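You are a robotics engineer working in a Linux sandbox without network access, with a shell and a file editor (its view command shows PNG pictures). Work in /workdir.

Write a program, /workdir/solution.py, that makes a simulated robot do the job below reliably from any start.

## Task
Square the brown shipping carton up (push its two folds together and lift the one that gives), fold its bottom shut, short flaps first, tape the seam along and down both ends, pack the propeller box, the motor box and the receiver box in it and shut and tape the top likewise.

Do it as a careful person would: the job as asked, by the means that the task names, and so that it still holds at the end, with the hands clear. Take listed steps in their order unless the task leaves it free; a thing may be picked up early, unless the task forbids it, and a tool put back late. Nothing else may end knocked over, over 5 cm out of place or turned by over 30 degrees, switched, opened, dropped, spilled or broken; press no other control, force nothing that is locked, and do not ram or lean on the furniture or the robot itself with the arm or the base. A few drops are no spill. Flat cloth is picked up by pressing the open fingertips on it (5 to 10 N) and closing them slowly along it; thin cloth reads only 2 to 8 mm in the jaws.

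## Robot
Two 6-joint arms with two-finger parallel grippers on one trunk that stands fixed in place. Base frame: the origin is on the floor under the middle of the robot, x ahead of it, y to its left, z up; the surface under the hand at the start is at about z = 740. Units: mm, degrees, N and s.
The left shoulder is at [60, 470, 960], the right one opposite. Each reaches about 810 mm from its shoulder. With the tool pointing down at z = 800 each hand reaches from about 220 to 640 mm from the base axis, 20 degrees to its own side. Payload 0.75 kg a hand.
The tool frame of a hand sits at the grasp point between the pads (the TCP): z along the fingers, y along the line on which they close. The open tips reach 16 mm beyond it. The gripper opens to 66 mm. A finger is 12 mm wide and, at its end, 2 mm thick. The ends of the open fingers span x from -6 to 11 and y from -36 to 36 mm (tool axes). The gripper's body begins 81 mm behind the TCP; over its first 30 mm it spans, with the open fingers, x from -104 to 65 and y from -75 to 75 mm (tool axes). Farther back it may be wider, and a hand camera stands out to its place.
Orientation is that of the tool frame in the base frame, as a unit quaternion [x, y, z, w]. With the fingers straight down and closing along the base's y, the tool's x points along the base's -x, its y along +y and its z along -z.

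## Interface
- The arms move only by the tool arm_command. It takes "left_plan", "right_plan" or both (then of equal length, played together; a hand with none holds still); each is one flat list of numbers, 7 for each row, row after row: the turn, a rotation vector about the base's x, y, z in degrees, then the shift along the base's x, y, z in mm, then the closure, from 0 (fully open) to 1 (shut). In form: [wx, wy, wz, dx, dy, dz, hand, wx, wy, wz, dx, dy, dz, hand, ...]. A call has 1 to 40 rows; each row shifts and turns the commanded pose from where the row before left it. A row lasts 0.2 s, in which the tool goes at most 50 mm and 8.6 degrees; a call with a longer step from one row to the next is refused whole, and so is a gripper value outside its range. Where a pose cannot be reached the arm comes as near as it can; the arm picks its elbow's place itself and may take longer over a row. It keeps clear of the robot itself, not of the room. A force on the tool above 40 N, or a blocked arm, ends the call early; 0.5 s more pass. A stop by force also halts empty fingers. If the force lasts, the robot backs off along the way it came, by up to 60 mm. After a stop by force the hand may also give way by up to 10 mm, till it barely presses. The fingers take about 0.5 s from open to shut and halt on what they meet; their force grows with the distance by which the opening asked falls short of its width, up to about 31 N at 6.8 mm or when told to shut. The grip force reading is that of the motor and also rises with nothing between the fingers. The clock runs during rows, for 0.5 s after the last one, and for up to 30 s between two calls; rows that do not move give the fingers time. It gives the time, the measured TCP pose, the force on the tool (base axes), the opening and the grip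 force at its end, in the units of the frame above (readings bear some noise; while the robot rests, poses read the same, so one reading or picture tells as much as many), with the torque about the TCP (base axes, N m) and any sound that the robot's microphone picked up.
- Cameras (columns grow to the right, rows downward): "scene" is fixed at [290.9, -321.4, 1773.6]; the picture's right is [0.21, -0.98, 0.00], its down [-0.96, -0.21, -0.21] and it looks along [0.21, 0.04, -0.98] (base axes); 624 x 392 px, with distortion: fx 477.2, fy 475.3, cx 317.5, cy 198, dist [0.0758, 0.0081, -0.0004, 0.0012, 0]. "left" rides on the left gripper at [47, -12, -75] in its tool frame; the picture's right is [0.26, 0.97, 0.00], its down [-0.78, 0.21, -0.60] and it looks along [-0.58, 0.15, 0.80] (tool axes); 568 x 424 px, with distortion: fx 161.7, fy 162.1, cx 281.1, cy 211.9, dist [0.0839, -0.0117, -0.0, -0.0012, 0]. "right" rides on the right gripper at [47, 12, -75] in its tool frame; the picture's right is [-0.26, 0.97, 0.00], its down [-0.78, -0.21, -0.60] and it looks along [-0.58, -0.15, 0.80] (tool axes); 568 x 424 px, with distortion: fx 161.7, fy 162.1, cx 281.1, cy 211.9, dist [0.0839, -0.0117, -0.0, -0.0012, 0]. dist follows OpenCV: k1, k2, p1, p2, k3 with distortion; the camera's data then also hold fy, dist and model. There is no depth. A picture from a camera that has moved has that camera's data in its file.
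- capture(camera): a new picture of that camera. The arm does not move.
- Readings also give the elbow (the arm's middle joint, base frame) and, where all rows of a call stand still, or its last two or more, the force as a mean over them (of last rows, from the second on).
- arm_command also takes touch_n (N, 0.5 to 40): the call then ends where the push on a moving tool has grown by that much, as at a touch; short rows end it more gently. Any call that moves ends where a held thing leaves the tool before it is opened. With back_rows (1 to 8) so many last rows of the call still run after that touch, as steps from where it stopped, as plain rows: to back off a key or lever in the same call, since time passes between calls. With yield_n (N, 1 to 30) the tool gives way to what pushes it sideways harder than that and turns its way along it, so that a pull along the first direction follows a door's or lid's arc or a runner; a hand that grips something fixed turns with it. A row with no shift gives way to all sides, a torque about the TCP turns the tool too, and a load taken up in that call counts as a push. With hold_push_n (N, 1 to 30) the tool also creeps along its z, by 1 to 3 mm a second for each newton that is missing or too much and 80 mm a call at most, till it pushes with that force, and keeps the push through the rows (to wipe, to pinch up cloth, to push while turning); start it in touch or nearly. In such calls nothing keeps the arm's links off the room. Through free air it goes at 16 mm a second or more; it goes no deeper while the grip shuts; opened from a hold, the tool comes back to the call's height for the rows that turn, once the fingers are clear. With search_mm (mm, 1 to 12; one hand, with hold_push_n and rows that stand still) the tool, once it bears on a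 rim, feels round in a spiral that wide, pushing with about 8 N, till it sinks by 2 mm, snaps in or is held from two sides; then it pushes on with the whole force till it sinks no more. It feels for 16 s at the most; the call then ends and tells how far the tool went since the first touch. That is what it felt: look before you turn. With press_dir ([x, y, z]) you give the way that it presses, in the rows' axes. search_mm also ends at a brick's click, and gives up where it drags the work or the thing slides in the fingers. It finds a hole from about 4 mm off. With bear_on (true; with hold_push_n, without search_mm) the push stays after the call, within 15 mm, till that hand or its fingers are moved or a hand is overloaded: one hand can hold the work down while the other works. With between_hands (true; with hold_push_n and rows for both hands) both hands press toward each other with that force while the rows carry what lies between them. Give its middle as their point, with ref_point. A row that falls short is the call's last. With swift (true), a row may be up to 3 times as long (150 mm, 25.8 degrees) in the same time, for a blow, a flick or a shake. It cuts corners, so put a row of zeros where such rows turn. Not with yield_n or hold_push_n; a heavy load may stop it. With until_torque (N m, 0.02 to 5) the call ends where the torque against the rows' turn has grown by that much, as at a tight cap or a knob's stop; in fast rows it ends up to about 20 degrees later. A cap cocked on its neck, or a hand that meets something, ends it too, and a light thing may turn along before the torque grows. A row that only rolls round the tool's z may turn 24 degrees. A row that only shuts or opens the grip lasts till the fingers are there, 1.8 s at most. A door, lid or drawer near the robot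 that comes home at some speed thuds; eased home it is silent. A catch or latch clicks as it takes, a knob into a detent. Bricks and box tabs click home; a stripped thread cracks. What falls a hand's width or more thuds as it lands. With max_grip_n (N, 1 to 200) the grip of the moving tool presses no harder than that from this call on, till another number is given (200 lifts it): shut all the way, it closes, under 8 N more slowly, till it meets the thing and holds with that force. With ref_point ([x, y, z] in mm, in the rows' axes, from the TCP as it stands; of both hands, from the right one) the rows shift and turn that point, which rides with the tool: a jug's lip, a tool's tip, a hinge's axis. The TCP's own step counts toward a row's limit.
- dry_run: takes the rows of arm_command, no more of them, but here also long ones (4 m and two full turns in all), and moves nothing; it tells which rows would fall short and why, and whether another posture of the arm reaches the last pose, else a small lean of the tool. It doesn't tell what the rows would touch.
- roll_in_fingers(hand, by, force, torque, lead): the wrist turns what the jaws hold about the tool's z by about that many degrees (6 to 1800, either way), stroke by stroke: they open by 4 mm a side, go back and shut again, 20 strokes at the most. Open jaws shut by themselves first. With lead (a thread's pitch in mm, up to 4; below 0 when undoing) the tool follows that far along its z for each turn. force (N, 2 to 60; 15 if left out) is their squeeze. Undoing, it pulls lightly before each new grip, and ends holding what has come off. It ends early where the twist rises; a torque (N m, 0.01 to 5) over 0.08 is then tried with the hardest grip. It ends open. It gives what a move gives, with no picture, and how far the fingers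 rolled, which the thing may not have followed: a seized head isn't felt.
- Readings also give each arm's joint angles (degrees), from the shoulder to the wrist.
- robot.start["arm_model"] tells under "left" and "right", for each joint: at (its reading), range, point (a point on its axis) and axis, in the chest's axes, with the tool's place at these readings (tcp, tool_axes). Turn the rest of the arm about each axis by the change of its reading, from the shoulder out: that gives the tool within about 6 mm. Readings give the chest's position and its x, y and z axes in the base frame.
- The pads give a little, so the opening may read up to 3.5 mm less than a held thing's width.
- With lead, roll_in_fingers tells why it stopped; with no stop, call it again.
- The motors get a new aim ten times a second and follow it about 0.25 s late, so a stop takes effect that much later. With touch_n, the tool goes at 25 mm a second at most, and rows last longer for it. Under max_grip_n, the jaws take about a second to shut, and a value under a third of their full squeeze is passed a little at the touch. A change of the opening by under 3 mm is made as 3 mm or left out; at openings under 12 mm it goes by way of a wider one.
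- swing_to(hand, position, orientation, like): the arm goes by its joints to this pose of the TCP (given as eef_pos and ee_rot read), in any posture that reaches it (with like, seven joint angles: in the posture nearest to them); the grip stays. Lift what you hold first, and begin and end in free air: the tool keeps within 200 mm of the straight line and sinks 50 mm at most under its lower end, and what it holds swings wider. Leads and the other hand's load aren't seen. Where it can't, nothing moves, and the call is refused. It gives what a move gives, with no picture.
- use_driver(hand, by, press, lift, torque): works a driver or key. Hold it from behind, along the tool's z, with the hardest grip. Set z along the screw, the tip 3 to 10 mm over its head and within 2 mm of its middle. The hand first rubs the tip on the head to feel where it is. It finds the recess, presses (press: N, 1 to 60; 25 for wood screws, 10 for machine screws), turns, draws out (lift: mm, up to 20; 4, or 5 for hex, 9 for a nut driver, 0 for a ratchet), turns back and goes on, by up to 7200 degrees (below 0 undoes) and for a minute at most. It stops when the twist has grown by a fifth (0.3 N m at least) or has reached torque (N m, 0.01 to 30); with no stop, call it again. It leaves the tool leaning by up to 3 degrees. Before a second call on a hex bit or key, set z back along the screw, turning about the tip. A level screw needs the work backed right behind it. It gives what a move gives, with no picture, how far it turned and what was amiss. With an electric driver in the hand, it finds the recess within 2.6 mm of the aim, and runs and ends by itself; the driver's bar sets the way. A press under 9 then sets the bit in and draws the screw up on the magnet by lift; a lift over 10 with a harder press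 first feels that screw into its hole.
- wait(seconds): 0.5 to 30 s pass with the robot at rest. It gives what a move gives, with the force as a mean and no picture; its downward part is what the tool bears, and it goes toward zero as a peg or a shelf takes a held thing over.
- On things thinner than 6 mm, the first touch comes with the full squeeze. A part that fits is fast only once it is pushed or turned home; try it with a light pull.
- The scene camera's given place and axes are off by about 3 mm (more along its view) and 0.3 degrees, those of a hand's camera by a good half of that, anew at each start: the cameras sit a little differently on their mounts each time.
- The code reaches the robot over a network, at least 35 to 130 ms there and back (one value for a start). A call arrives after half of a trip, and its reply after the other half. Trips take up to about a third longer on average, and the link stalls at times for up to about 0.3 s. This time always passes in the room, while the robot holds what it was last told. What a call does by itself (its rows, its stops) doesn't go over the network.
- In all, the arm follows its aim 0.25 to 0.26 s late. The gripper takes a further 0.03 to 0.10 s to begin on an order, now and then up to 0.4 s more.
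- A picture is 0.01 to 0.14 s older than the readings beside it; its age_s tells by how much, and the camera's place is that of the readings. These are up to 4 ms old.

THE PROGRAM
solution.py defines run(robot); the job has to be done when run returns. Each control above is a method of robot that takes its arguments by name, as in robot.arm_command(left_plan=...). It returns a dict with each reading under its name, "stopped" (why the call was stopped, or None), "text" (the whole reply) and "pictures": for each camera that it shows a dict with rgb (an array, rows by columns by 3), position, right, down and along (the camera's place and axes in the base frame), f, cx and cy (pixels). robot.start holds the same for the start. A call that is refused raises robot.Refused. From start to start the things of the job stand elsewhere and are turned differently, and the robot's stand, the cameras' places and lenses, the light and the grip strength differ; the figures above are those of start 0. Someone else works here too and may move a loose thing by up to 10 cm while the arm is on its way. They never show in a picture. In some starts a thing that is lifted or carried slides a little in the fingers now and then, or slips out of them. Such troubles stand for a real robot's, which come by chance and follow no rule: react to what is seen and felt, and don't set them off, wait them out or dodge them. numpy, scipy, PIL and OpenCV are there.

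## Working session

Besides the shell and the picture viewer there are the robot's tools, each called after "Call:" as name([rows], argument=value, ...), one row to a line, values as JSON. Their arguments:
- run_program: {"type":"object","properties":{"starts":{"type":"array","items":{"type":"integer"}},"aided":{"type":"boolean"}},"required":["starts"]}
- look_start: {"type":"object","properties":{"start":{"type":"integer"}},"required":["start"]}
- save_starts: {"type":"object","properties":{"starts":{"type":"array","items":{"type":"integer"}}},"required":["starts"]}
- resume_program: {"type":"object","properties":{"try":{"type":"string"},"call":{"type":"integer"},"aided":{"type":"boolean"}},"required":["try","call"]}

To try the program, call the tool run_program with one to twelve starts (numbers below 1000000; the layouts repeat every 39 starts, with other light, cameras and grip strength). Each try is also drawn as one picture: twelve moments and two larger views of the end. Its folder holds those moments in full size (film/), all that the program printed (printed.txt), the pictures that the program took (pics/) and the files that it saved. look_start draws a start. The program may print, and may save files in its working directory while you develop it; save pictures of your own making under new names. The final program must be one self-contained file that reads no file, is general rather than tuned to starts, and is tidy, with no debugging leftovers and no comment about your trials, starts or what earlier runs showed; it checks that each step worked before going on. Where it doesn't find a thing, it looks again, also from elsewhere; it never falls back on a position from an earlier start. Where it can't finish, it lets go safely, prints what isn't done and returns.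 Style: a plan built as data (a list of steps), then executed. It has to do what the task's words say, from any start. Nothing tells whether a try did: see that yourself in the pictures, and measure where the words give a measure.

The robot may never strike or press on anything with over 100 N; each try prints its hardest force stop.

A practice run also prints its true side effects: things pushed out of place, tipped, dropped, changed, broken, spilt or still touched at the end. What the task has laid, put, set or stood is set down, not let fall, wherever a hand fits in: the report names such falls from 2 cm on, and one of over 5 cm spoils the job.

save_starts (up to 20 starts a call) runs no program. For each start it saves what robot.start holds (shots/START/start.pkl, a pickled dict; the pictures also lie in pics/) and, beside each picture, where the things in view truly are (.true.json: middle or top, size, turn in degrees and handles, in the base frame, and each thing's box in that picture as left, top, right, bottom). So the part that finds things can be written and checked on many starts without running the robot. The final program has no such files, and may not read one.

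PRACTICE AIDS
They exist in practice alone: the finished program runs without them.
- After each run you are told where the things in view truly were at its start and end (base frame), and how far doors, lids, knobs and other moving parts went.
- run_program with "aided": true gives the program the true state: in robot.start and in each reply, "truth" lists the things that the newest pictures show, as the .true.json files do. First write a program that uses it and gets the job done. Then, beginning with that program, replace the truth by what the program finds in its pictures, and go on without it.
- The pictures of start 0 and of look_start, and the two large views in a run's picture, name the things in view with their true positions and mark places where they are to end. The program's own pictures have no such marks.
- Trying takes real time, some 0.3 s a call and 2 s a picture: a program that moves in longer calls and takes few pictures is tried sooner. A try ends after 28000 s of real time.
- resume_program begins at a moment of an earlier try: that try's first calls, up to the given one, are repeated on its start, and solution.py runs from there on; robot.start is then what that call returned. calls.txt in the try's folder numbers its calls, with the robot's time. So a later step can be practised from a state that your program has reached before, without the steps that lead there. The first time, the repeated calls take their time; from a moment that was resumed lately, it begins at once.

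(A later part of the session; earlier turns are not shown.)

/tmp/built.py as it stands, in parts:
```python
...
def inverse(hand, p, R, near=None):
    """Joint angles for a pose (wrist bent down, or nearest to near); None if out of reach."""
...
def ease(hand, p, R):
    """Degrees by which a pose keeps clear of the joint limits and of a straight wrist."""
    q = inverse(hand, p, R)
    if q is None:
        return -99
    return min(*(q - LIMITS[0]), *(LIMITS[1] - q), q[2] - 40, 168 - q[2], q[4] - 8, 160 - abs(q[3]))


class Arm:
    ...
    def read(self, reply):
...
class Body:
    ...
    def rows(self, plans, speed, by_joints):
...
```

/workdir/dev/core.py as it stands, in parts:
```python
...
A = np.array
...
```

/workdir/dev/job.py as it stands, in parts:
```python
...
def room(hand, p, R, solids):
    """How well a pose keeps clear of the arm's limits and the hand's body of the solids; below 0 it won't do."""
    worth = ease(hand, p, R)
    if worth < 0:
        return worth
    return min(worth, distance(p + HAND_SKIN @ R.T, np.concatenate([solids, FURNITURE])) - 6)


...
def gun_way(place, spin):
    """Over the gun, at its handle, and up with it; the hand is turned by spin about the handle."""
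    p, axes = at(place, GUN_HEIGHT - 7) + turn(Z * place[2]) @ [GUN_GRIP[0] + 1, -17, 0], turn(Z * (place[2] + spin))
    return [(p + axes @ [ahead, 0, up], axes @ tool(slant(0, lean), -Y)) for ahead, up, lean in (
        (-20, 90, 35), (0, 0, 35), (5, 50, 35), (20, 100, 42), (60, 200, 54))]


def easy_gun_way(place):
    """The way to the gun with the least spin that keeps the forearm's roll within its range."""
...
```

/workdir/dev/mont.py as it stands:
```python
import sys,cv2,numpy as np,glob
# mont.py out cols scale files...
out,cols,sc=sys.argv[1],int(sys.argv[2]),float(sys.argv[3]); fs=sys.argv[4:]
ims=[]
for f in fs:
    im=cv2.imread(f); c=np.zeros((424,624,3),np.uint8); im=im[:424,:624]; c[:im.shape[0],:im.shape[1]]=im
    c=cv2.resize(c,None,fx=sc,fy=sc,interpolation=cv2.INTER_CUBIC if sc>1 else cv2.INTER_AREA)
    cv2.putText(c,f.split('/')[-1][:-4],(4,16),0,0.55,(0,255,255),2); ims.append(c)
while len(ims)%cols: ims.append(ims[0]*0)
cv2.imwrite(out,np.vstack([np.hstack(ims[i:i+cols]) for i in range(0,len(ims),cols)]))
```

```bash
cd /workdir; awk '/== take_gun/{f++} /== return/{if(f==1)exit} f==1' runs/082_start5/log.txt | sed -E 's/ r\[[^]]*\]//; s/ w2[0-9]//; s/ +/ /g; s/ R p\[[^]]*\]//' | awk '/^\[/{if(l)print l; l=$0; next}{l=l $0} END{print l}' | cut -c1-140 | tail -32
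```

```text
[193 335s] e[-1 0 1] F[2 -1 -10] ro [-463 450 67] slip [-0 -0 -6 -0 2 -2] 0.47 true [-452 465 65] psi -99 cant 57== tape
[195 344s] e[-1 -2 3] F[-11 -1 -10]
[196 346s] e[-1 -1 2] F[-13 -6 -8] ro [-161 -2 -41] slip [ 0 -0 -6 -1 2 -2] 0.38 true [-155 0 -38] psi 89 cant 0
[198 347s] e[3 -1 -8] F[17 7 -2]
[199 348s] e[1 0 -3] F[12 4 -5]
[200 349s] e[0 1 1] F[16 6 -1]
[201 350s] rip e[-4 6 1] F[20 6 -1] ro [-138 1 -41] slip [ 2 2 -8 1 3 -4] 0.47 true [-134 -3 -42] psi 86 cant 0
[203 351s] e[-5 6 1] F[19 5 -2] ro [-137 -9 -27] slip [ 1 1 -7 0 2 -6] 0.38 true [-135 -9 -27] psi 82 cant -1
[205 353s] rip e[-2 2 5] F[17 5 1] ro [-133 5 -1] slip [ 3 2 -8 1 4 -5] 0.40 true [-131 -1 -2] psi 76 cant -1
[207 355s] rip e[-7 6 8] F[11 7 3] ro [-123 -10 8] slip [-2 1 -5 -1 3 -4] 0.40 true [-113 -8 9] psi 72 cant -2
[209 357s] e[-4 3 5] F[9 9 -1] ro [-104 2 16] slip [-2 1 -5 -1 3 -3] 0.37 true [-95 5 15] psi 65 cant -1
[211 358s] rip e[-6 2 2] F[8 9 4] ro [-99 5 10] slip [-3 1 -5 -1 3 -3] 0.37 true [-88 7 9] psi 63 cant -0
[213 359s] e[-7 4 -1] F[5 3 9] ro [-92 3 11] slip [-2 1 -5 -1 3 -4] 0.38 true [-83 7 9] psi 60 cant 2
[215 360s] e[-1 -2 3] F[0 0 -10] ro [-86 3 10] slip [-3 1 -5 -1 3 -3] 0.38 true [-77 5 10] psi 63 cant -0
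[217 364s] L p[373 -40 947] e[3 2 -2] F[7 -6 22] w66
[218 366s] rip e[-7 3 1] F[5 6 7] ro [-73 -1 11] slip [-2 1 -5 -1 3 -3] 0.37 true [-62 1 9] psi 54 cant 1
[220 368s] rip e[-8 2 -2] F[3 0 6] ro [-50 1 13] slip [-2 2 -5 -1 3 -6] 0.40 true [-42 2 9] psi 41 cant 1
[222 370s] rip e[-7 1 -1] F[1 -6 1] ro [-15 0 14] slip [-2 2 -5 -1 3 -8] 0.42 true [-7 0 10] psi 37 cant 1
[224 372s] rip e[-6 0 1] F[1 -7 2] ro [22 1 14] slip [-2 2 -5 -1 3 -8] 0.42 true [28 2 10] psi 36 cant 2
[226 374s] rip e[-7 0 0] F[1 -6 2] ro [54 6 15] slip [ -4 1 -4 2 5 -10] 0.43 true [64 6 11] psi 34 cant 6
[228 376s] rip e[-7 0 0] F[3 -9 2] ro [87 10 16] slip [ -3 1 -4 7 8 -10] 0.48 true [97 9 10] psi 31 cant 8
[230 378s] rip e[-7 0 4] F[2 -7 1] ro [106 -7 15] slip [ -3 1 -4 8 9 -10] 0.45 true [116 -7 9] psi 31 cant 3
[232 379s] e[-9 2 6] F[1 -7 -4] ro [144 -4 -13] slip [-5 -1 -4 -1 12 -1] 0.23 true [158 -3 -20] psi 41 cant -5
[234 381s] e[2 -2 3] F[2 -1 -2] ro [137 6 1] slip [ 0 1 -7 -1 13 1] 0.20 true [137 2 -0] psi 29 cant -0
[236 382s] e[4 -1 6] F[4 -8 -3] ro [136 -7 1] slip [ 1 1 -8 -0 14 2] 0.25 true [134 -15 2] psi 24 cant -2
[238 383s] e[2 1 12] F[-6 4 4] ro [132 -12 4] slip [-1 -1 -5 -2 14 1] 0.20 true [133 -17 3] psi 21 cant -3
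[240 385s] e[1 3 15] F[-12 12 2] ro [128 -0 4] slip [-1 -1 -5 -0 15 -1] 0.25 true [134 -11 1] psi 18 cant 1
[242 386s] e[-4 4 18] F[-10 6 9] ro [127 -1 6] slip [-1 -0 -4 2 17 -6] 0.32 true [134 -9 1] psi 14 cant 2
[244 388s] e[28 -7 10] F[0 6 -4] ro [129 7 -51] slip [-4 1 -6 -3 18 2] 0.17 true [141 3 -57] psi 45 cant -3
[246 390s] snap e[16 -4 3] F[-4 4 -11] ro [125 -1 -38] slip [-4 1 -6 -4 19 3] 0.15 true [142 -1 -45] psi 50 cant -1
[248 394s] e[4 -4 8] F[-2 8 0]
[249 396s] L p[397 -16 1002] e[0 0 -7] F[1 -1 -6] w66
```

```bash
cd /workdir; r=runs/082_start5/pics; ls $r/*right.png | awk -F/ '$4+0>250 && $4+0<285 {printf "%s ", $4}'; python3 dev/mont.py v/a.png 3 0.75 $(ls $r/*right.png | awk -F/ '$4+0>250 && $4+0<285' | sed -n '5p;6p;7p;11p') $r/293_left.png $(ls runs/082_start7/pics/*scene.png | tail -1)
```

```text
252_right.png 255_right.png 257_right.png 259_right.png 261_right.png 263_right.png 265_right.png 267_right.png 269_right.png 271_right.png 273_right.png 275_right.png 277_right.png 
```

View /workdir/v/a.png

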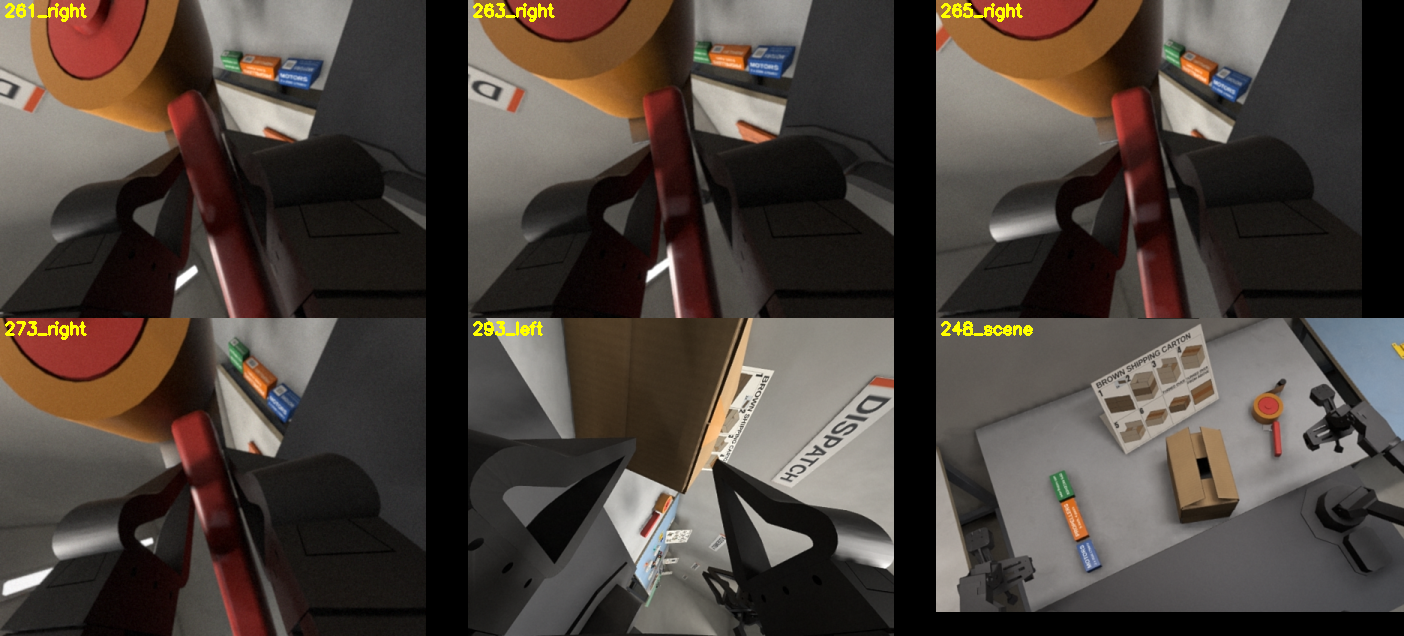

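```bash
cd /workdir; cat > dev/TS.py <<'E'
"""tape stroke statistics: TS.py 081 082"""
import sys,glob,re,numpy as np
for d in sum((sorted(glob.glob(f'/workdir/runs/{a}*')) for a in sys.argv[1:]),[]):
    for blk in open(d+'/log.txt').read().split('== tape\n')[1:]:
        blk=blk.split('\n==')[0]; rows=[]
        for m in re.finditer(r'ro \[(.*?)\] slip \[(.*?)\] (\S+)(?: true \[(.*?)\] psi (\S+) cant (\S+))?',blk):
            f=lambda s:[float(x) for x in s.split()]
            rows.append(f(m[1])+f(m[2])+[float(m[3])]+(f(m[4])+[float(m[5]),float(m[6])] if m[4] else [np.nan]*5))
        r=np.array(rows)
        if len(r)<22: print(d[-11:],'short',len(r)); continue
        i=lambda v:' '.join('%3.0f'%x for x in v); T=r[:,10:13] if np.isfinite(r[:,10]).all() else r[:,:3]
        print(d[-11:].strip('/').ljust(11),'slipy',i(r[[0,8,12,14,16,21],7]),'| z',i([r[:,8].min()]),'| lat',i([T[1:22,1].min(),T[1:22,1].max()]),'| d',i([np.nanmean(r[9:14,10]-r[9:14,0])]),'| al',i(T[15:20,0]),'| up',i(T[[1,16,17,18,19,20,21],2]),'| psi',i(r[[19,21],13]),'| cut',len(r)-22)
E
python3 dev/TS.py 081 082
```

```text
081_start12 slipy   1   1   1   1   2   2 | z  -8 | lat -13   1 | d  12 | al 118 138 147 143 139 | up -40   2  -6  -1 -13 -31 -45 | psi  24  25 | cut 3
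081_start12 slipy   2   2   2   2   2   2 | z  -8 | lat -13   2 | d   3 | al 107 117 142 136 132 | up -39  11 -10  -3 -15 -30 -45 | psi  24  25 | cut 2
081_start14 slipy  -0   0   1   0   1   1 | z  -8 | lat  -8   2 | d  10 | al 116 147 139 145 139 | up -41 -11   3  -5 -15 -30 -44 | psi  25  25 | cut 2
081_start14 slipy   1   2   2   2   1   2 | z  -8 | lat  -7   3 | d   3 | al 107 144 131 138 132 | up -40 -14   3  -2 -15 -30 -45 | psi  25  26 | cut 2
081_start23 slipy   1   2   2   5   8   6 | z -11 | lat  -6  11 | d  10 | al 120 169 138 142 139 | up -41 -31   1  -4 -17 -41 -51 | psi  26  27 | cut 2
081_start3  slipy   1   1   1   1   2   2 | z  -8 | lat  -9   3 | d   9 | al 112 139 133 140 137 | up -40  -4   5  -1 -13 -30 -43 | psi  26  26 | cut 2
081_start31 slipy   2  -0  -0  -0   0   1 | z  -8 | lat  -8   4 | d   9 | al 113 124 146 146 139 | up -42   9  -9  -4 -15 -34 -47 | psi  25  26 | cut 3
081_start9  slipy   1   2   2   2   2   8 | z  -8 | lat -10   5 | d   7 | al 111 123 140 137 136 | up -43   8  -5   0   0 -34 -49 | psi  23  28 | cut 2
082_start0  slipy   2   3   2   2   3   4 | z  -8 | lat  -9   2 | d  10 | al 116 142 140 145 139 | up -43  -8   3  -3 -15 -32 -45 | psi  26  26 | cut 2
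082_start19 slipy   1   3   2   2   3   8 | z  -8 | lat -14   3 | d   7 | al 111 122 142 138 138 | up -40  11  -4  -1 -14 -31 -47 | psi  26  27 | cut 2
082_start19 slipy   1   2   2   2   2   1 | z  -8 | lat -13  -1 | d   1 | al 103 114 139 132 133 | up -41  12  -7  -0 -14 -33 -46 | psi  26  26 | cut 2
082_start27 slipy  13  12  13  14  14  14 | z  -6 | lat -13   2 | d   7 | al 110 120 139 143 140 | up -42  11  -1  -4 -17 -34 -48 | psi  27  28 | cut 2
082_start27 slipy  14  13  17  19  18  18 | z -10 | lat -17   4 | d   5 | al 107 149 136 142 132 | up -43 -16   0  -5 -20 -38 -51 | psi  27  28 | cut 2
082_start34 slipy  -1  -1  -0  -1  -0   0 | z  -7 | lat -11   1 | d  10 | al 113 124 142 143 139 | up -38  10  -7   1 -10 -31 -44 | psi  24  25 | cut 3
082_start34 slipy   2   2   4   7   6   8 | z -11 | lat -15   2 | d   2 | al 103 115 156 134 131 | up -41  13 -28  -6 -16 -35 -49 | psi  25  26 | cut 2
082_start5  slipy   2   3   3   8  12  17 | z -10 | lat -17   9 | d   9 | al 116 158 137 134 133 | up -42 -20  -0   2   3   1   1 | psi  21  14 | cut 2
082_start5  slipy   3   6   6   8   8  10 | z -10 | lat  -1  11 | d   8 | al 110 121 157 165 146 | up -41   9 -23 -33 -42 -44 -50 | psi  34  26 | cut 2
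082_start5  slipy   3   3   2   5   4  17 | z -10 | lat  -3  15 | d   2 | al 106 134 150 137 133 | up -41  -2 -18  -3 -14 -39 -52 | psi  24  27 | cut 2
```

```bash
cd /workdir; cat > /tmp/t.py <<'E'
import sys,glob,re,numpy as np
for d in sum((sorted(glob.glob(f'/workdir/runs/{a}*')) for a in sys.argv[1:]),[]):
    for blk in open(d+'/log.txt').read().split('== tape\n')[1:]:
        blk=blk.split('\n==')[0]; rows=[]
        for m in re.finditer(r'ro \[(.*?)\] slip \[(.*?)\] (\S+)(?: true \[(.*?)\] psi (\S+) cant (\S+))?',blk):
            f=lambda s:[float(x) for x in s.split()]
            rows.append(f(m[1])+f(m[2])+[float(m[3])]+(f(m[4])+[float(m[5]),float(m[6])] if m[4] else [np.nan]*5))
        r=np.array(rows); i=lambda v:''.join('%3.0f'%x for x in v)
        print(d[-7:].ljust(7),i(r[:22,1]),' | off',i([np.mean(r[8:15,11]-r[8:15,1])]),'cant',i(r[[9,11,13,15],14]),'z',i(r[19:22,2]))
E
python3 /tmp/t.py 081 082
```

```text
start12   1  4 -4 -1-11  4  3  2  3 -2  2  2  2  0 -1 -0  0 -1 -1  2 -4 -0  | off  -4 cant   0  1  2  1 z -10-25-40
start12  -2 -4 -2  7-12  1  2  4  1  1  1  0  2  1 -0 -2 -2  2  1 -2  0  4  | off  -2 cant   1  2  2  1 z -10-24-40
start14   2 -0 -5  1 -7  3  3  3  4 -2 -1  2  4 -2 -1  0  1  0 -1  2 -0 -1  | off  -1 cant   0  1  2  1 z -10-27-40
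start14  -7 -3  1 -5 -4  2  1  4  3 -0  1  0  0  1 -1 -1 -2  2 -0  3  0 -0  | off  -1 cant   1  1  2  1 z -11-25-39
start23  -2 -2 -5  4 -4 -2  5  3  4 -2 -2  1  3  6  3 -6  3 -5 -3  8 -8 -0  | off   3 cant  -0  1  7  2 z -14-37-46
_start3  -2 -2 -2  1 -3 -5  2  3  5  0  1 -1  2  1  1 -1  2 -1 -2  0 -2 -0  | off   0 cant   0  1  2  0 z  -9-26-38
start31  -3 -1 -0  0 -3 -6  2  4  5 -0  0  0  2 -0  0 -1 -0  1 -3  0  1 -2  | off  -3 cant   1  1  2  1 z  -8-25-38
_start9 -10  3 -7 -1  1 -4  0  2  5  1  0  1  2 -2 -1  0 -3  1 -2 -3  6  4  | off  -0 cant   1  1  1  0 z   4-26-45
_start0  -4  3 -9 -2 -3  2  3  3  4 -3  1 -2  2  0  1 -1  1 -2  0  4 -0  3  | off  -1 cant  -0  1  2  1 z -10-26-44
start19  -0  4 -6 -1 -1 -8  5  5  5  1  1 -3  0  3  0 -1  0  5 -5  2  5 -7  | off  -4 cant   1  1  2  0 z -11-29-41
start19   0 -2  2 -2  4-10  2  4  7 -2 -1 -1  5  1 -1 -0 -3 -2  4  0 -4  3  | off  -6 cant   1  1  2  1 z -13-30-43
start27   5 -0 -1  3 -6 -1  0  2  3  1  1 -1  2  2  3 -3 -4 -2  2  3  2  0  | off  -3 cant   0  1  2  0 z -11-29-41
start27   2  1  7-10 -3 -2  1  2  4 -5  4  9  2  1  1-10 -6  7 -1  6  6 -0  | off  -4 cant   1  3  4 -0 z -13-31-42
start34  -1 -3 -3  0 -4 -2  4  2  4 -3  1  4  0 -1 -1 -0  0 -1 -3  3 -6  1  | off  -4 cant  -0  0  0  0 z  -6-25-38
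start34  -0 -6  1  4 -8  0 -1  4  5 10 -3 -4  3  3  1 -7 -3 -3  4  2  2  5  | off  -5 cant   2  1  6  3 z  -9-26-41
_start5  -2  1 -9  5-10  2  5  3  3 -1  1  0  1  6 10 -7 -4  6 -7-12 -0 -1  | off   1 cant   1  1  6  3 z   4  4  6
_start5  -5  2 -1 -5 -5  3  3  2  5 -1 -1  0  5  4  0 -3 -7  0  1  1  1 -2  | off   5 cant   1  2  6  2 z -37-41-44
_start5   0 -3  1 -2 -4 -3  4  6 -0 -1 -0  0  1  5  1 -4 -4 -2  3  2 18-10  | off   4 cant   1  2  4  2 z -10-38-43
```

```bash
cd /workdir; cat > /tmp/t.py <<'E'
import sys; sys.path.insert(0,'/workdir/dev')
from rig import *; from job import *
for x in (330,400,470,540,620):
  for y in (-400,-490,-580,-670):
    row=''
    for yaw in range(-75,76,10):
        try:
            w=easy_gun_way(A([x,y,yaw])); r=min(room('right',*p,FURNITURE[:1]) for p in w); row+='#' if r>0 else 'p'
        except Trouble:
            w=gun_way(A([x,y,yaw]),0); e=min(ease('right',*p) for p in w); row+='q' if e>5 else '.'
    print(x,y,row,end='   ')
  print()
for yaw in (-45,-26,0,20,45):
    print(yaw,*[inverse('right',*p).round().astype(int) for p in gun_way(A([467,-491,yaw]),0)[1::3]])
E
python3 /tmp/t.py; grep -h "   gun " runs/08[12]*/log.txt | awk '{print $0}' | sed -E 's/.*\[\[/[/' | sort -u | tr '\n' ' '
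```

```text
330 -400 qqqqqq....ppp###   330 -490 qqqq....ppppp###   330 -580 qqq...ppppppp###   330 -670 qqqpppppppppp###   
400 -400 qqqqqqqq########   400 -490 qqqqqqpp########   400 -580 qqqqqppp########   400 -670 qqq.###p########   
470 -400 qqqqqqq.########   470 -490 qqqqqq.#########   470 -580 qqqqq.##########   470 -670 qqqq.###########   
540 -400 qqqqqqq.########   540 -490 qqqqqq.#########   540 -580 qqqqq.##########   540 -670 qqqq.##########.   
620 -400 qqqqqqq.########   620 -490 qqqqqq.#########   620 -580 qqqqq.########..   620 -670 qqqq.########...   
-45 [ 17  25 134 -85  31 -39] [ 15   0 128 -72  47 -70]
-26 [   8   23  141 -125   23  -23] [  7  -6 134 -84  26 -75]
0 [ -9  22 143 165  21   6] [ -9  -7 136 106   7  69]
20 [-20  24 137 112  24  31] [-18  -3 130  81  31  75]
45 [-27  29 123  68  36  48] [-25   7 118  67  55  69]
[354.0, -646.0, 769.0], 10.0] [355.0, -648.0, 769.0], 11.0] [404.0, -546.0, 769.0], 10.0] [430.0, -654.0, 769.0], -4.0] [440.0, -648.0, 769.0], -3.0] [443.0, -466.0, 769.0], 22.0] [448.0, -584.0, 769.0], -2.0] [450.0, -526.0, 769.0], -12.0] [451.0, -582.0, 769.0], -1.0] [454.0, -546.0, 769.0], 10.0] [454.0, -590.0, 769.0], 11.0] [454.0, -596.0, 769.0], 10.0] [456.0, -652.0, 769.0], -6.0] [467.0, -491.0, 769.0], -26.0] [467.0, -739.0, 769.0], 6.0] [475.0, -531.0, 769.0], -15.0] [523.0, -631.0, 769.0], 18.0] [527.0, -628.0, 769.0], 20.0] [533.0, -710.0, 769.0], 19.0] [557.0, -583.0, 769.0], 34.0] [562.0, -558.0, 769.0], 5.0] [562.0, -578.0, 769.0], 35.0] [564.0, -552.0, 769.0], 6.0] [636.0, -565.0, 769.0], -2.0] 
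```

```bash
cd /workdir; ls; ls dev; wc -l dev/core.py dev/eye.py dev/job.py dev/head.txt; cat dev/build.py; cat solution.py
```

```text
dev
pics
runs
shots
solution.py
start0
v
L
S
TL
TS.py
V
__pycache__
boxset.py
build.py
core.py
crop.py
eye.py
eye_080.py
eye_082.py
fric.py
geo.py
gun.py
head.txt
job.py
job_066.py
job_067.py
job_069.py
job_075.py
job_080.py
lay.py
lib.py
mo.py
mont.py
ortho.py
pics.py
plan.py
rig.py
sol_dev.py
tp.py
  273 dev/core.py
  582 dev/eye.py
  983 dev/job.py
    4 dev/head.txt
 1842 total
"""merge core, eye and job into a self-contained solution"""
import sys
HEAD=open('/workdir/dev/head.txt').read()
out=HEAD
for n in ('core','eye','job'):
    lines=[l for l in open(f'/workdir/dev/{n}.py').read().split('\n') if not l.endswith('#D')]
    t='\n'.join(lines).replace(' + 99 * self.robot.fake','').strip('\n')
    out+=t+('\n\n\n' if n!='job' else '\n')
assert 'fake' not in out and 'truth' not in out and '#D' not in out
compile(out,'solution.py','exec')
open(sys.argv[1] if sys.argv[1:] else '/workdir/solution.py','w').write(out)
print(len(out.split('\n')),'lines')
import sys; sys.path.insert(0,'/workdir/dev')
from rig import *
def run(robot): play(robot)
```

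```bash
cd /workdir; cat dev/head.txt; cat dev/core.py
```

```text
"""Square a flat carton up, shut and tape its bottom, pack three boxes in it, and shut and tape its top.

The work is the list PLAN at the end of this file. Units are mm, degrees and N, in the robot's base frame.
"""
import math
from collections import namedtuple
from contextlib import suppress
from itertools import chain, product

import cv2
import numpy as np
from scipy.optimize import least_squares
from scipy.spatial.transform import Rotation

A = np.array
X, Y, Z = np.eye(3)
norm = np.linalg.norm
TABLE = 740.0
HANDS = ("left", "right")


class Trouble(Exception):
    """A step did not work."""


# ---------------------------------------------------------------- geometry

def unit(v):
    return A(v, float) / norm(v)


def level(v):
    return unit(v * A([1, 1, 0]))


def cs(deg):
    return math.cos(math.radians(deg)), math.sin(math.radians(deg))


def wrap(deg, period=360):
    return (deg + period / 2) % period - period / 2


def turn(vector):
    return Rotation.from_rotvec(np.radians(vector)).as_matrix()


def rotvec(R):
    return np.degrees(Rotation.from_matrix(R).as_rotvec())


def heading(deg):
    return A([*cs(deg), 0])


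def bearing(v):
    return math.degrees(math.atan2(v[1], v[0]))


def at(p, z):
    return A([p[0], p[1], z], float)


def tool(z, y):
    """Tool axes with the fingers along z, closing as nearly as possible along y."""
    z = unit(z)
    y = unit(y - z * (y @ z))
    return np.column_stack([np.cross(y, z), y, z])


def lowest(R, width=66):
    """How far the fingertips reach below the grasp point."""
    return -min(R[2] @ [x, y * (width / 2 + 3), 16] for x in (-3, 10) for y in (-1, 1))


def leaning(toward, lean, y):
    """Tool axes that point down, the tips swung by lean toward a level direction."""
    k, s = cs(lean)
    return tool(s * toward - k * Z, y)


# ---------------------------------------------------------------- arms

SHOULDER = {"left": A([60, 470, 960.0]), "right": A([60, -470, 960.0])}
UPPER_ARM, FOREARM, HAND, TIP, SPAN = A([59.5, 0, 300]), 300.0, 199.8, 16.0, 66.0
LIMITS = A([[-175, -104, 2, -175, -105, -175], [175, 70, 178, 175, 126, 175]])
FRICTION = A([0.12, 0.58, 0.47, 0.22, 0.25, 0.18])
SAG = A([0, 0.7, 0.5, 0, 0, 0])
COMPLIANCE = A([0.8, 0.22, 0.26, 1.2, 0.4, 1.2])
NO_PUSH = np.zeros(3)


def forward(hand, q):
    upper = turn(Z * q[0]) @ turn(Y * q[1])
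    fore = upper @ turn(Y * q[2])
    R = fore @ turn(Z * q[3]) @ turn(Y * q[4]) @ turn(Z * q[5])
    return SHOULDER[hand] + upper @ UPPER_ARM + FOREARM * fore[:, 2] + HAND * R[:, 2], R


def inverse(hand, p, R, near=None):
    """Joint angles for a pose (wrist bent down, or nearest to near); None if out of reach."""
    w = p - HAND * R[:, 2] - SHOULDER[hand]
    d, up = norm(w), norm(UPPER_ARM)
    if not 100 < d < up + FOREARM - 1:
        return None
    crank = math.atan2(UPPER_ARM[0], UPPER_ARM[2])
    pitch = math.atan2(norm(w[:2]), w[2]) - math.acos((up ** 2 + d * d - FOREARM ** 2) / (2 * up * d))
    elbow = math.pi - math.acos((up ** 2 + FOREARM ** 2 - d * d) / (2 * up * FOREARM))
    arm = np.degrees([math.atan2(w[1], w[0]), pitch - crank, elbow + crank])
    M = (turn(Z * arm[0]) @ turn(Y * (arm[1] + arm[2]))).T @ R
    wrist = np.degrees([math.atan2(M[1, 2], M[0, 2]), math.acos(np.clip(M[2, 2], -1, 1)),
                        math.atan2(M[2, 1], -M[2, 0])])
    flipped = wrap(wrist * [1, -1, 1] + [180, 0, 180])
    if near is not None and abs(wrap(flipped - near[3:])).sum() < abs(wrap(wrist - near[3:])).sum():
        wrist = flipped
    return np.r_[arm, wrist]


def give(hand, q, forces):
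    """By how many degrees the joints give when the hand exerts forces, each at a point in tool axes."""
    forces = [(point, force) for point, force in forces if force.any()]
    if not forces:
        return np.zeros(6)
    poses = [forward(hand, q + step) for step in np.eye(7, 6)]
    work = A([sum((p + R @ point) @ force for point, force in forces) for p, R in poses])
    return COMPLIANCE * (work[:6] - work[6]) / math.radians(1000)


def ease(hand, p, R):
    """Degrees by which a pose keeps clear of the joint limits and of a straight wrist."""
    q = inverse(hand, p, R)
    if q is None:
        return -99
    return min(*(q - LIMITS[0]), *(LIMITS[1] - q), q[2] - 40, 168 - q[2], q[4] - 8, 160 - abs(q[3]))


class Arm:
    """One arm: its readings, and the rows that lead it to a pose despite sag and joint friction."""
    push, point, weight, bent = NO_PUSH, NO_PUSH, (NO_PUSH, NO_PUSH), np.zeros(6)

    def __init__(self, hand, reply):
        self.hand, self.offset = hand, np.zeros(6)
        self.read(reply)
        self.sag, self.side, self.grip, self.push = SAG.copy(), np.zeros(6), 0.0, NO_PUSH
        self.command = forward(hand, self.q - SAG)
        self.aim, self.goal = self.q, (self.p, self.R)

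    def read(self, reply):
        hand = self.hand
        self.width, self.force = reply[hand + "_width"], A(reply[hand + "_wrist_force"])
        joints = A(reply[hand + "_joint angles"])[[0, 1, 3, 4, 5, 6]]
        if hand == "left":
            joints = joints * [-1, 1, 1, -1, 1, -1]
        q = inverse(hand, A(reply[hand + "_eef_pos"]), Rotation.from_quat(reply[hand + "_ee_rot"]).as_matrix(), joints)
        self.q = (joints if q is None else q) + self.offset
        self.p, self.R = forward(hand, self.q)

    def correct(self, by):
        """Take into account that the joints truly stand by this much beyond their readings."""
        self.offset, self.q, self.aim = self.offset + by, self.q + by, self.aim + by
        self.goal = self.p, self.R = forward(self.hand, self.q)

    def solve(self, p, R, near):
        q = inverse(self.hand, p, R, near)
        if q is None or (q < LIMITS[0]).any() or (q > LIMITS[1]).any():
            raise Trouble(f"the {self.hand} hand cannot reach {p.round()}")
        return q

    def line(self, q0, p, R, steps):
        """Joint angles along the straight way from q0 to a pose."""
        p0, R0 = forward(self.hand, q0)
        way = [q0]
        for t in np.arange(1, steps + 1) / steps:
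            way.append(self.solve(p0 + t * (p - p0), turn(t * rotvec(R @ R0.T)) @ R0, way[-1]))
            if abs(way[-1] - way[-2]).max() > 60:
                raise Trouble(f"the {self.hand} wrist would whip round near {p.round()}")
        return way[1:]

    def row(self, q, grip, push):
        bent = give(self.hand, q, [(self.point, push), self.weight])
        loaded = q + bent
        self.side = np.clip(self.side + (loaded - self.aim - self.bent) / 0.08, -1, 1)
        self.aim, self.bent, self.grip, self.push = q, bent, grip, push
        (p0, R0), (p, R) = self.command, forward(self.hand, loaded - self.offset - self.sag + FRICTION * self.side)
        step = np.r_[rotvec(R @ R0.T), p - p0]
        step /= max(1, norm(step[:3]) / 8.5, norm(step[3:]) / 49)
        self.command = p0 + step[3:], turn(step[:3]) @ R0
        return [*step, grip]

    def learn(self):
        """After a move through free air: take what is left of the error for sag."""
        gain = 0.5 if norm(self.p - self.goal[0]) < 6 else 0.85
        self.sag = np.clip(self.sag + gain * wrap(self.q - self.aim) * (abs(self.side) > 0.9), SAG - 1.5, SAG + 1.5)
        if abs(self.q[4]) < 15:
            self.sag[[3, 5]] = 0
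        self.aim = self.q

    def halt(self):
        self.command, self.goal = forward(self.hand, self.q - self.offset), (self.p, self.R)
        self.aim, self.side, self.bent, self.push = self.q, np.zeros(6), np.zeros(6), NO_PUSH


class Body:
    """Both arms. A waypoint is (position, axes, closure, force to exert); None keeps what the one before had."""

    def __init__(self, robot):
        self.robot = robot
        self.arms = {hand: Arm(hand, robot.start) for hand in HANDS}

    def __getitem__(self, hand):
        return self.arms[hand]

    def rows(self, plans, speed, by_joints):
        count = max(map(len, plans.values()))
        state = {hand: (self[hand].aim, *self[hand].goal, self[hand].grip, self[hand].push) for hand in plans}
        ways = {hand: [] for hand in plans}
        for i in range(count):
            targets, steps = {}, 1
            for hand, plan in plans.items():
                q0, *old = state[hand]
                new = (*plan[min(i, len(plan) - 1)], None, None, None)
                p, R, grip, push = targets[hand] = [o if n is None else n for o, n in zip(old, new)]
                poses = [forward(hand, q0), (p, R)]
                steps = max(steps, math.ceil(norm(push - old[3]) / 5))
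                if by_joints:
                    poses = [forward(hand, q) for q in np.linspace(q0, self[hand].solve(p, R, None), 9)]
                for (p0, R0), (p1, R1) in zip(poses, poses[1:]):
                    need = max(norm(p1 - p0) / speed, norm(rotvec(R1 @ R0.T)) / min(6.5, 1.5 + speed / 4))
                    steps = max(steps, math.ceil(need * (len(poses) - 1) - 1e-3))
            for hand, (p, R, grip, push) in targets.items():
                arm, (q0, *_, push0) = self[hand], state[hand]
                way = np.linspace(q0, arm.solve(p, R, None), steps + 1)[1:] if by_joints else arm.line(q0, p, R, steps)
                ways[hand] += [(q, grip, f) for q, f in zip(way, np.linspace(push0, push, steps + 1)[1:])]
                state[hand] = way[-1], p, R, grip, push
        for hand in plans:
            self[hand].goal = state[hand][1:3]
        return {hand: [self[hand].row(*step) for step in way] for hand, way in ways.items()}

    def move(self, speed=36, hold=0, by_joints=False, free=False, **plans):
        """Play waypoints at speed mm a row."""
        rows = self.rows({h: p if isinstance(p, list) else [p] for h, p in plans.items()}, speed, by_joints)
        for hand in rows:
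            rows[hand] += [[0] * 6 + [self[hand].grip]] * hold
        self.heard = []
        for first in range(0, len(rows[hand]), 40):
            reply = self.robot.arm_command(
                **{h + "_plan": [float(v) for row in r[first:first + 40] for v in row] for h, r in rows.items()})
            self.heard += str(reply.get("heard") or "").replace(",", " ").split()
            if reply["stopped"]:
                break
        for hand, arm in self.arms.items():
            arm.read(reply)
            if reply["stopped"]:
                arm.halt()
            elif hand in rows and free:
                arm.learn()
        self.log(reply, plans)  #D
        if reply["stopped"]:
            raise Trouble(reply["stopped"])

    def log(self, reply, plans): pass  #D
#D
    def go(self, within=2.5, **how):
        """Move through free air and make up for what is left of the error."""
        self.move(free=True, **how)
        for _ in range(2):
            off = {h: (None,) for h in HANDS if h in how and self.lag(h) > within}
            if off:
                self.move(speed=3, free=True, **off)

    def lag(self, *hands):
        """How far the worst of these hands is from where it was sent."""
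        return max(norm(self[hand].p - self[hand].goal[0]) for hand in hands)

    def shift(self, hand, by, grip=None, push=None):
        """The waypoint that lies by a step from the hand's last one."""
        return self[hand].goal[0] + by, None, grip, push
```

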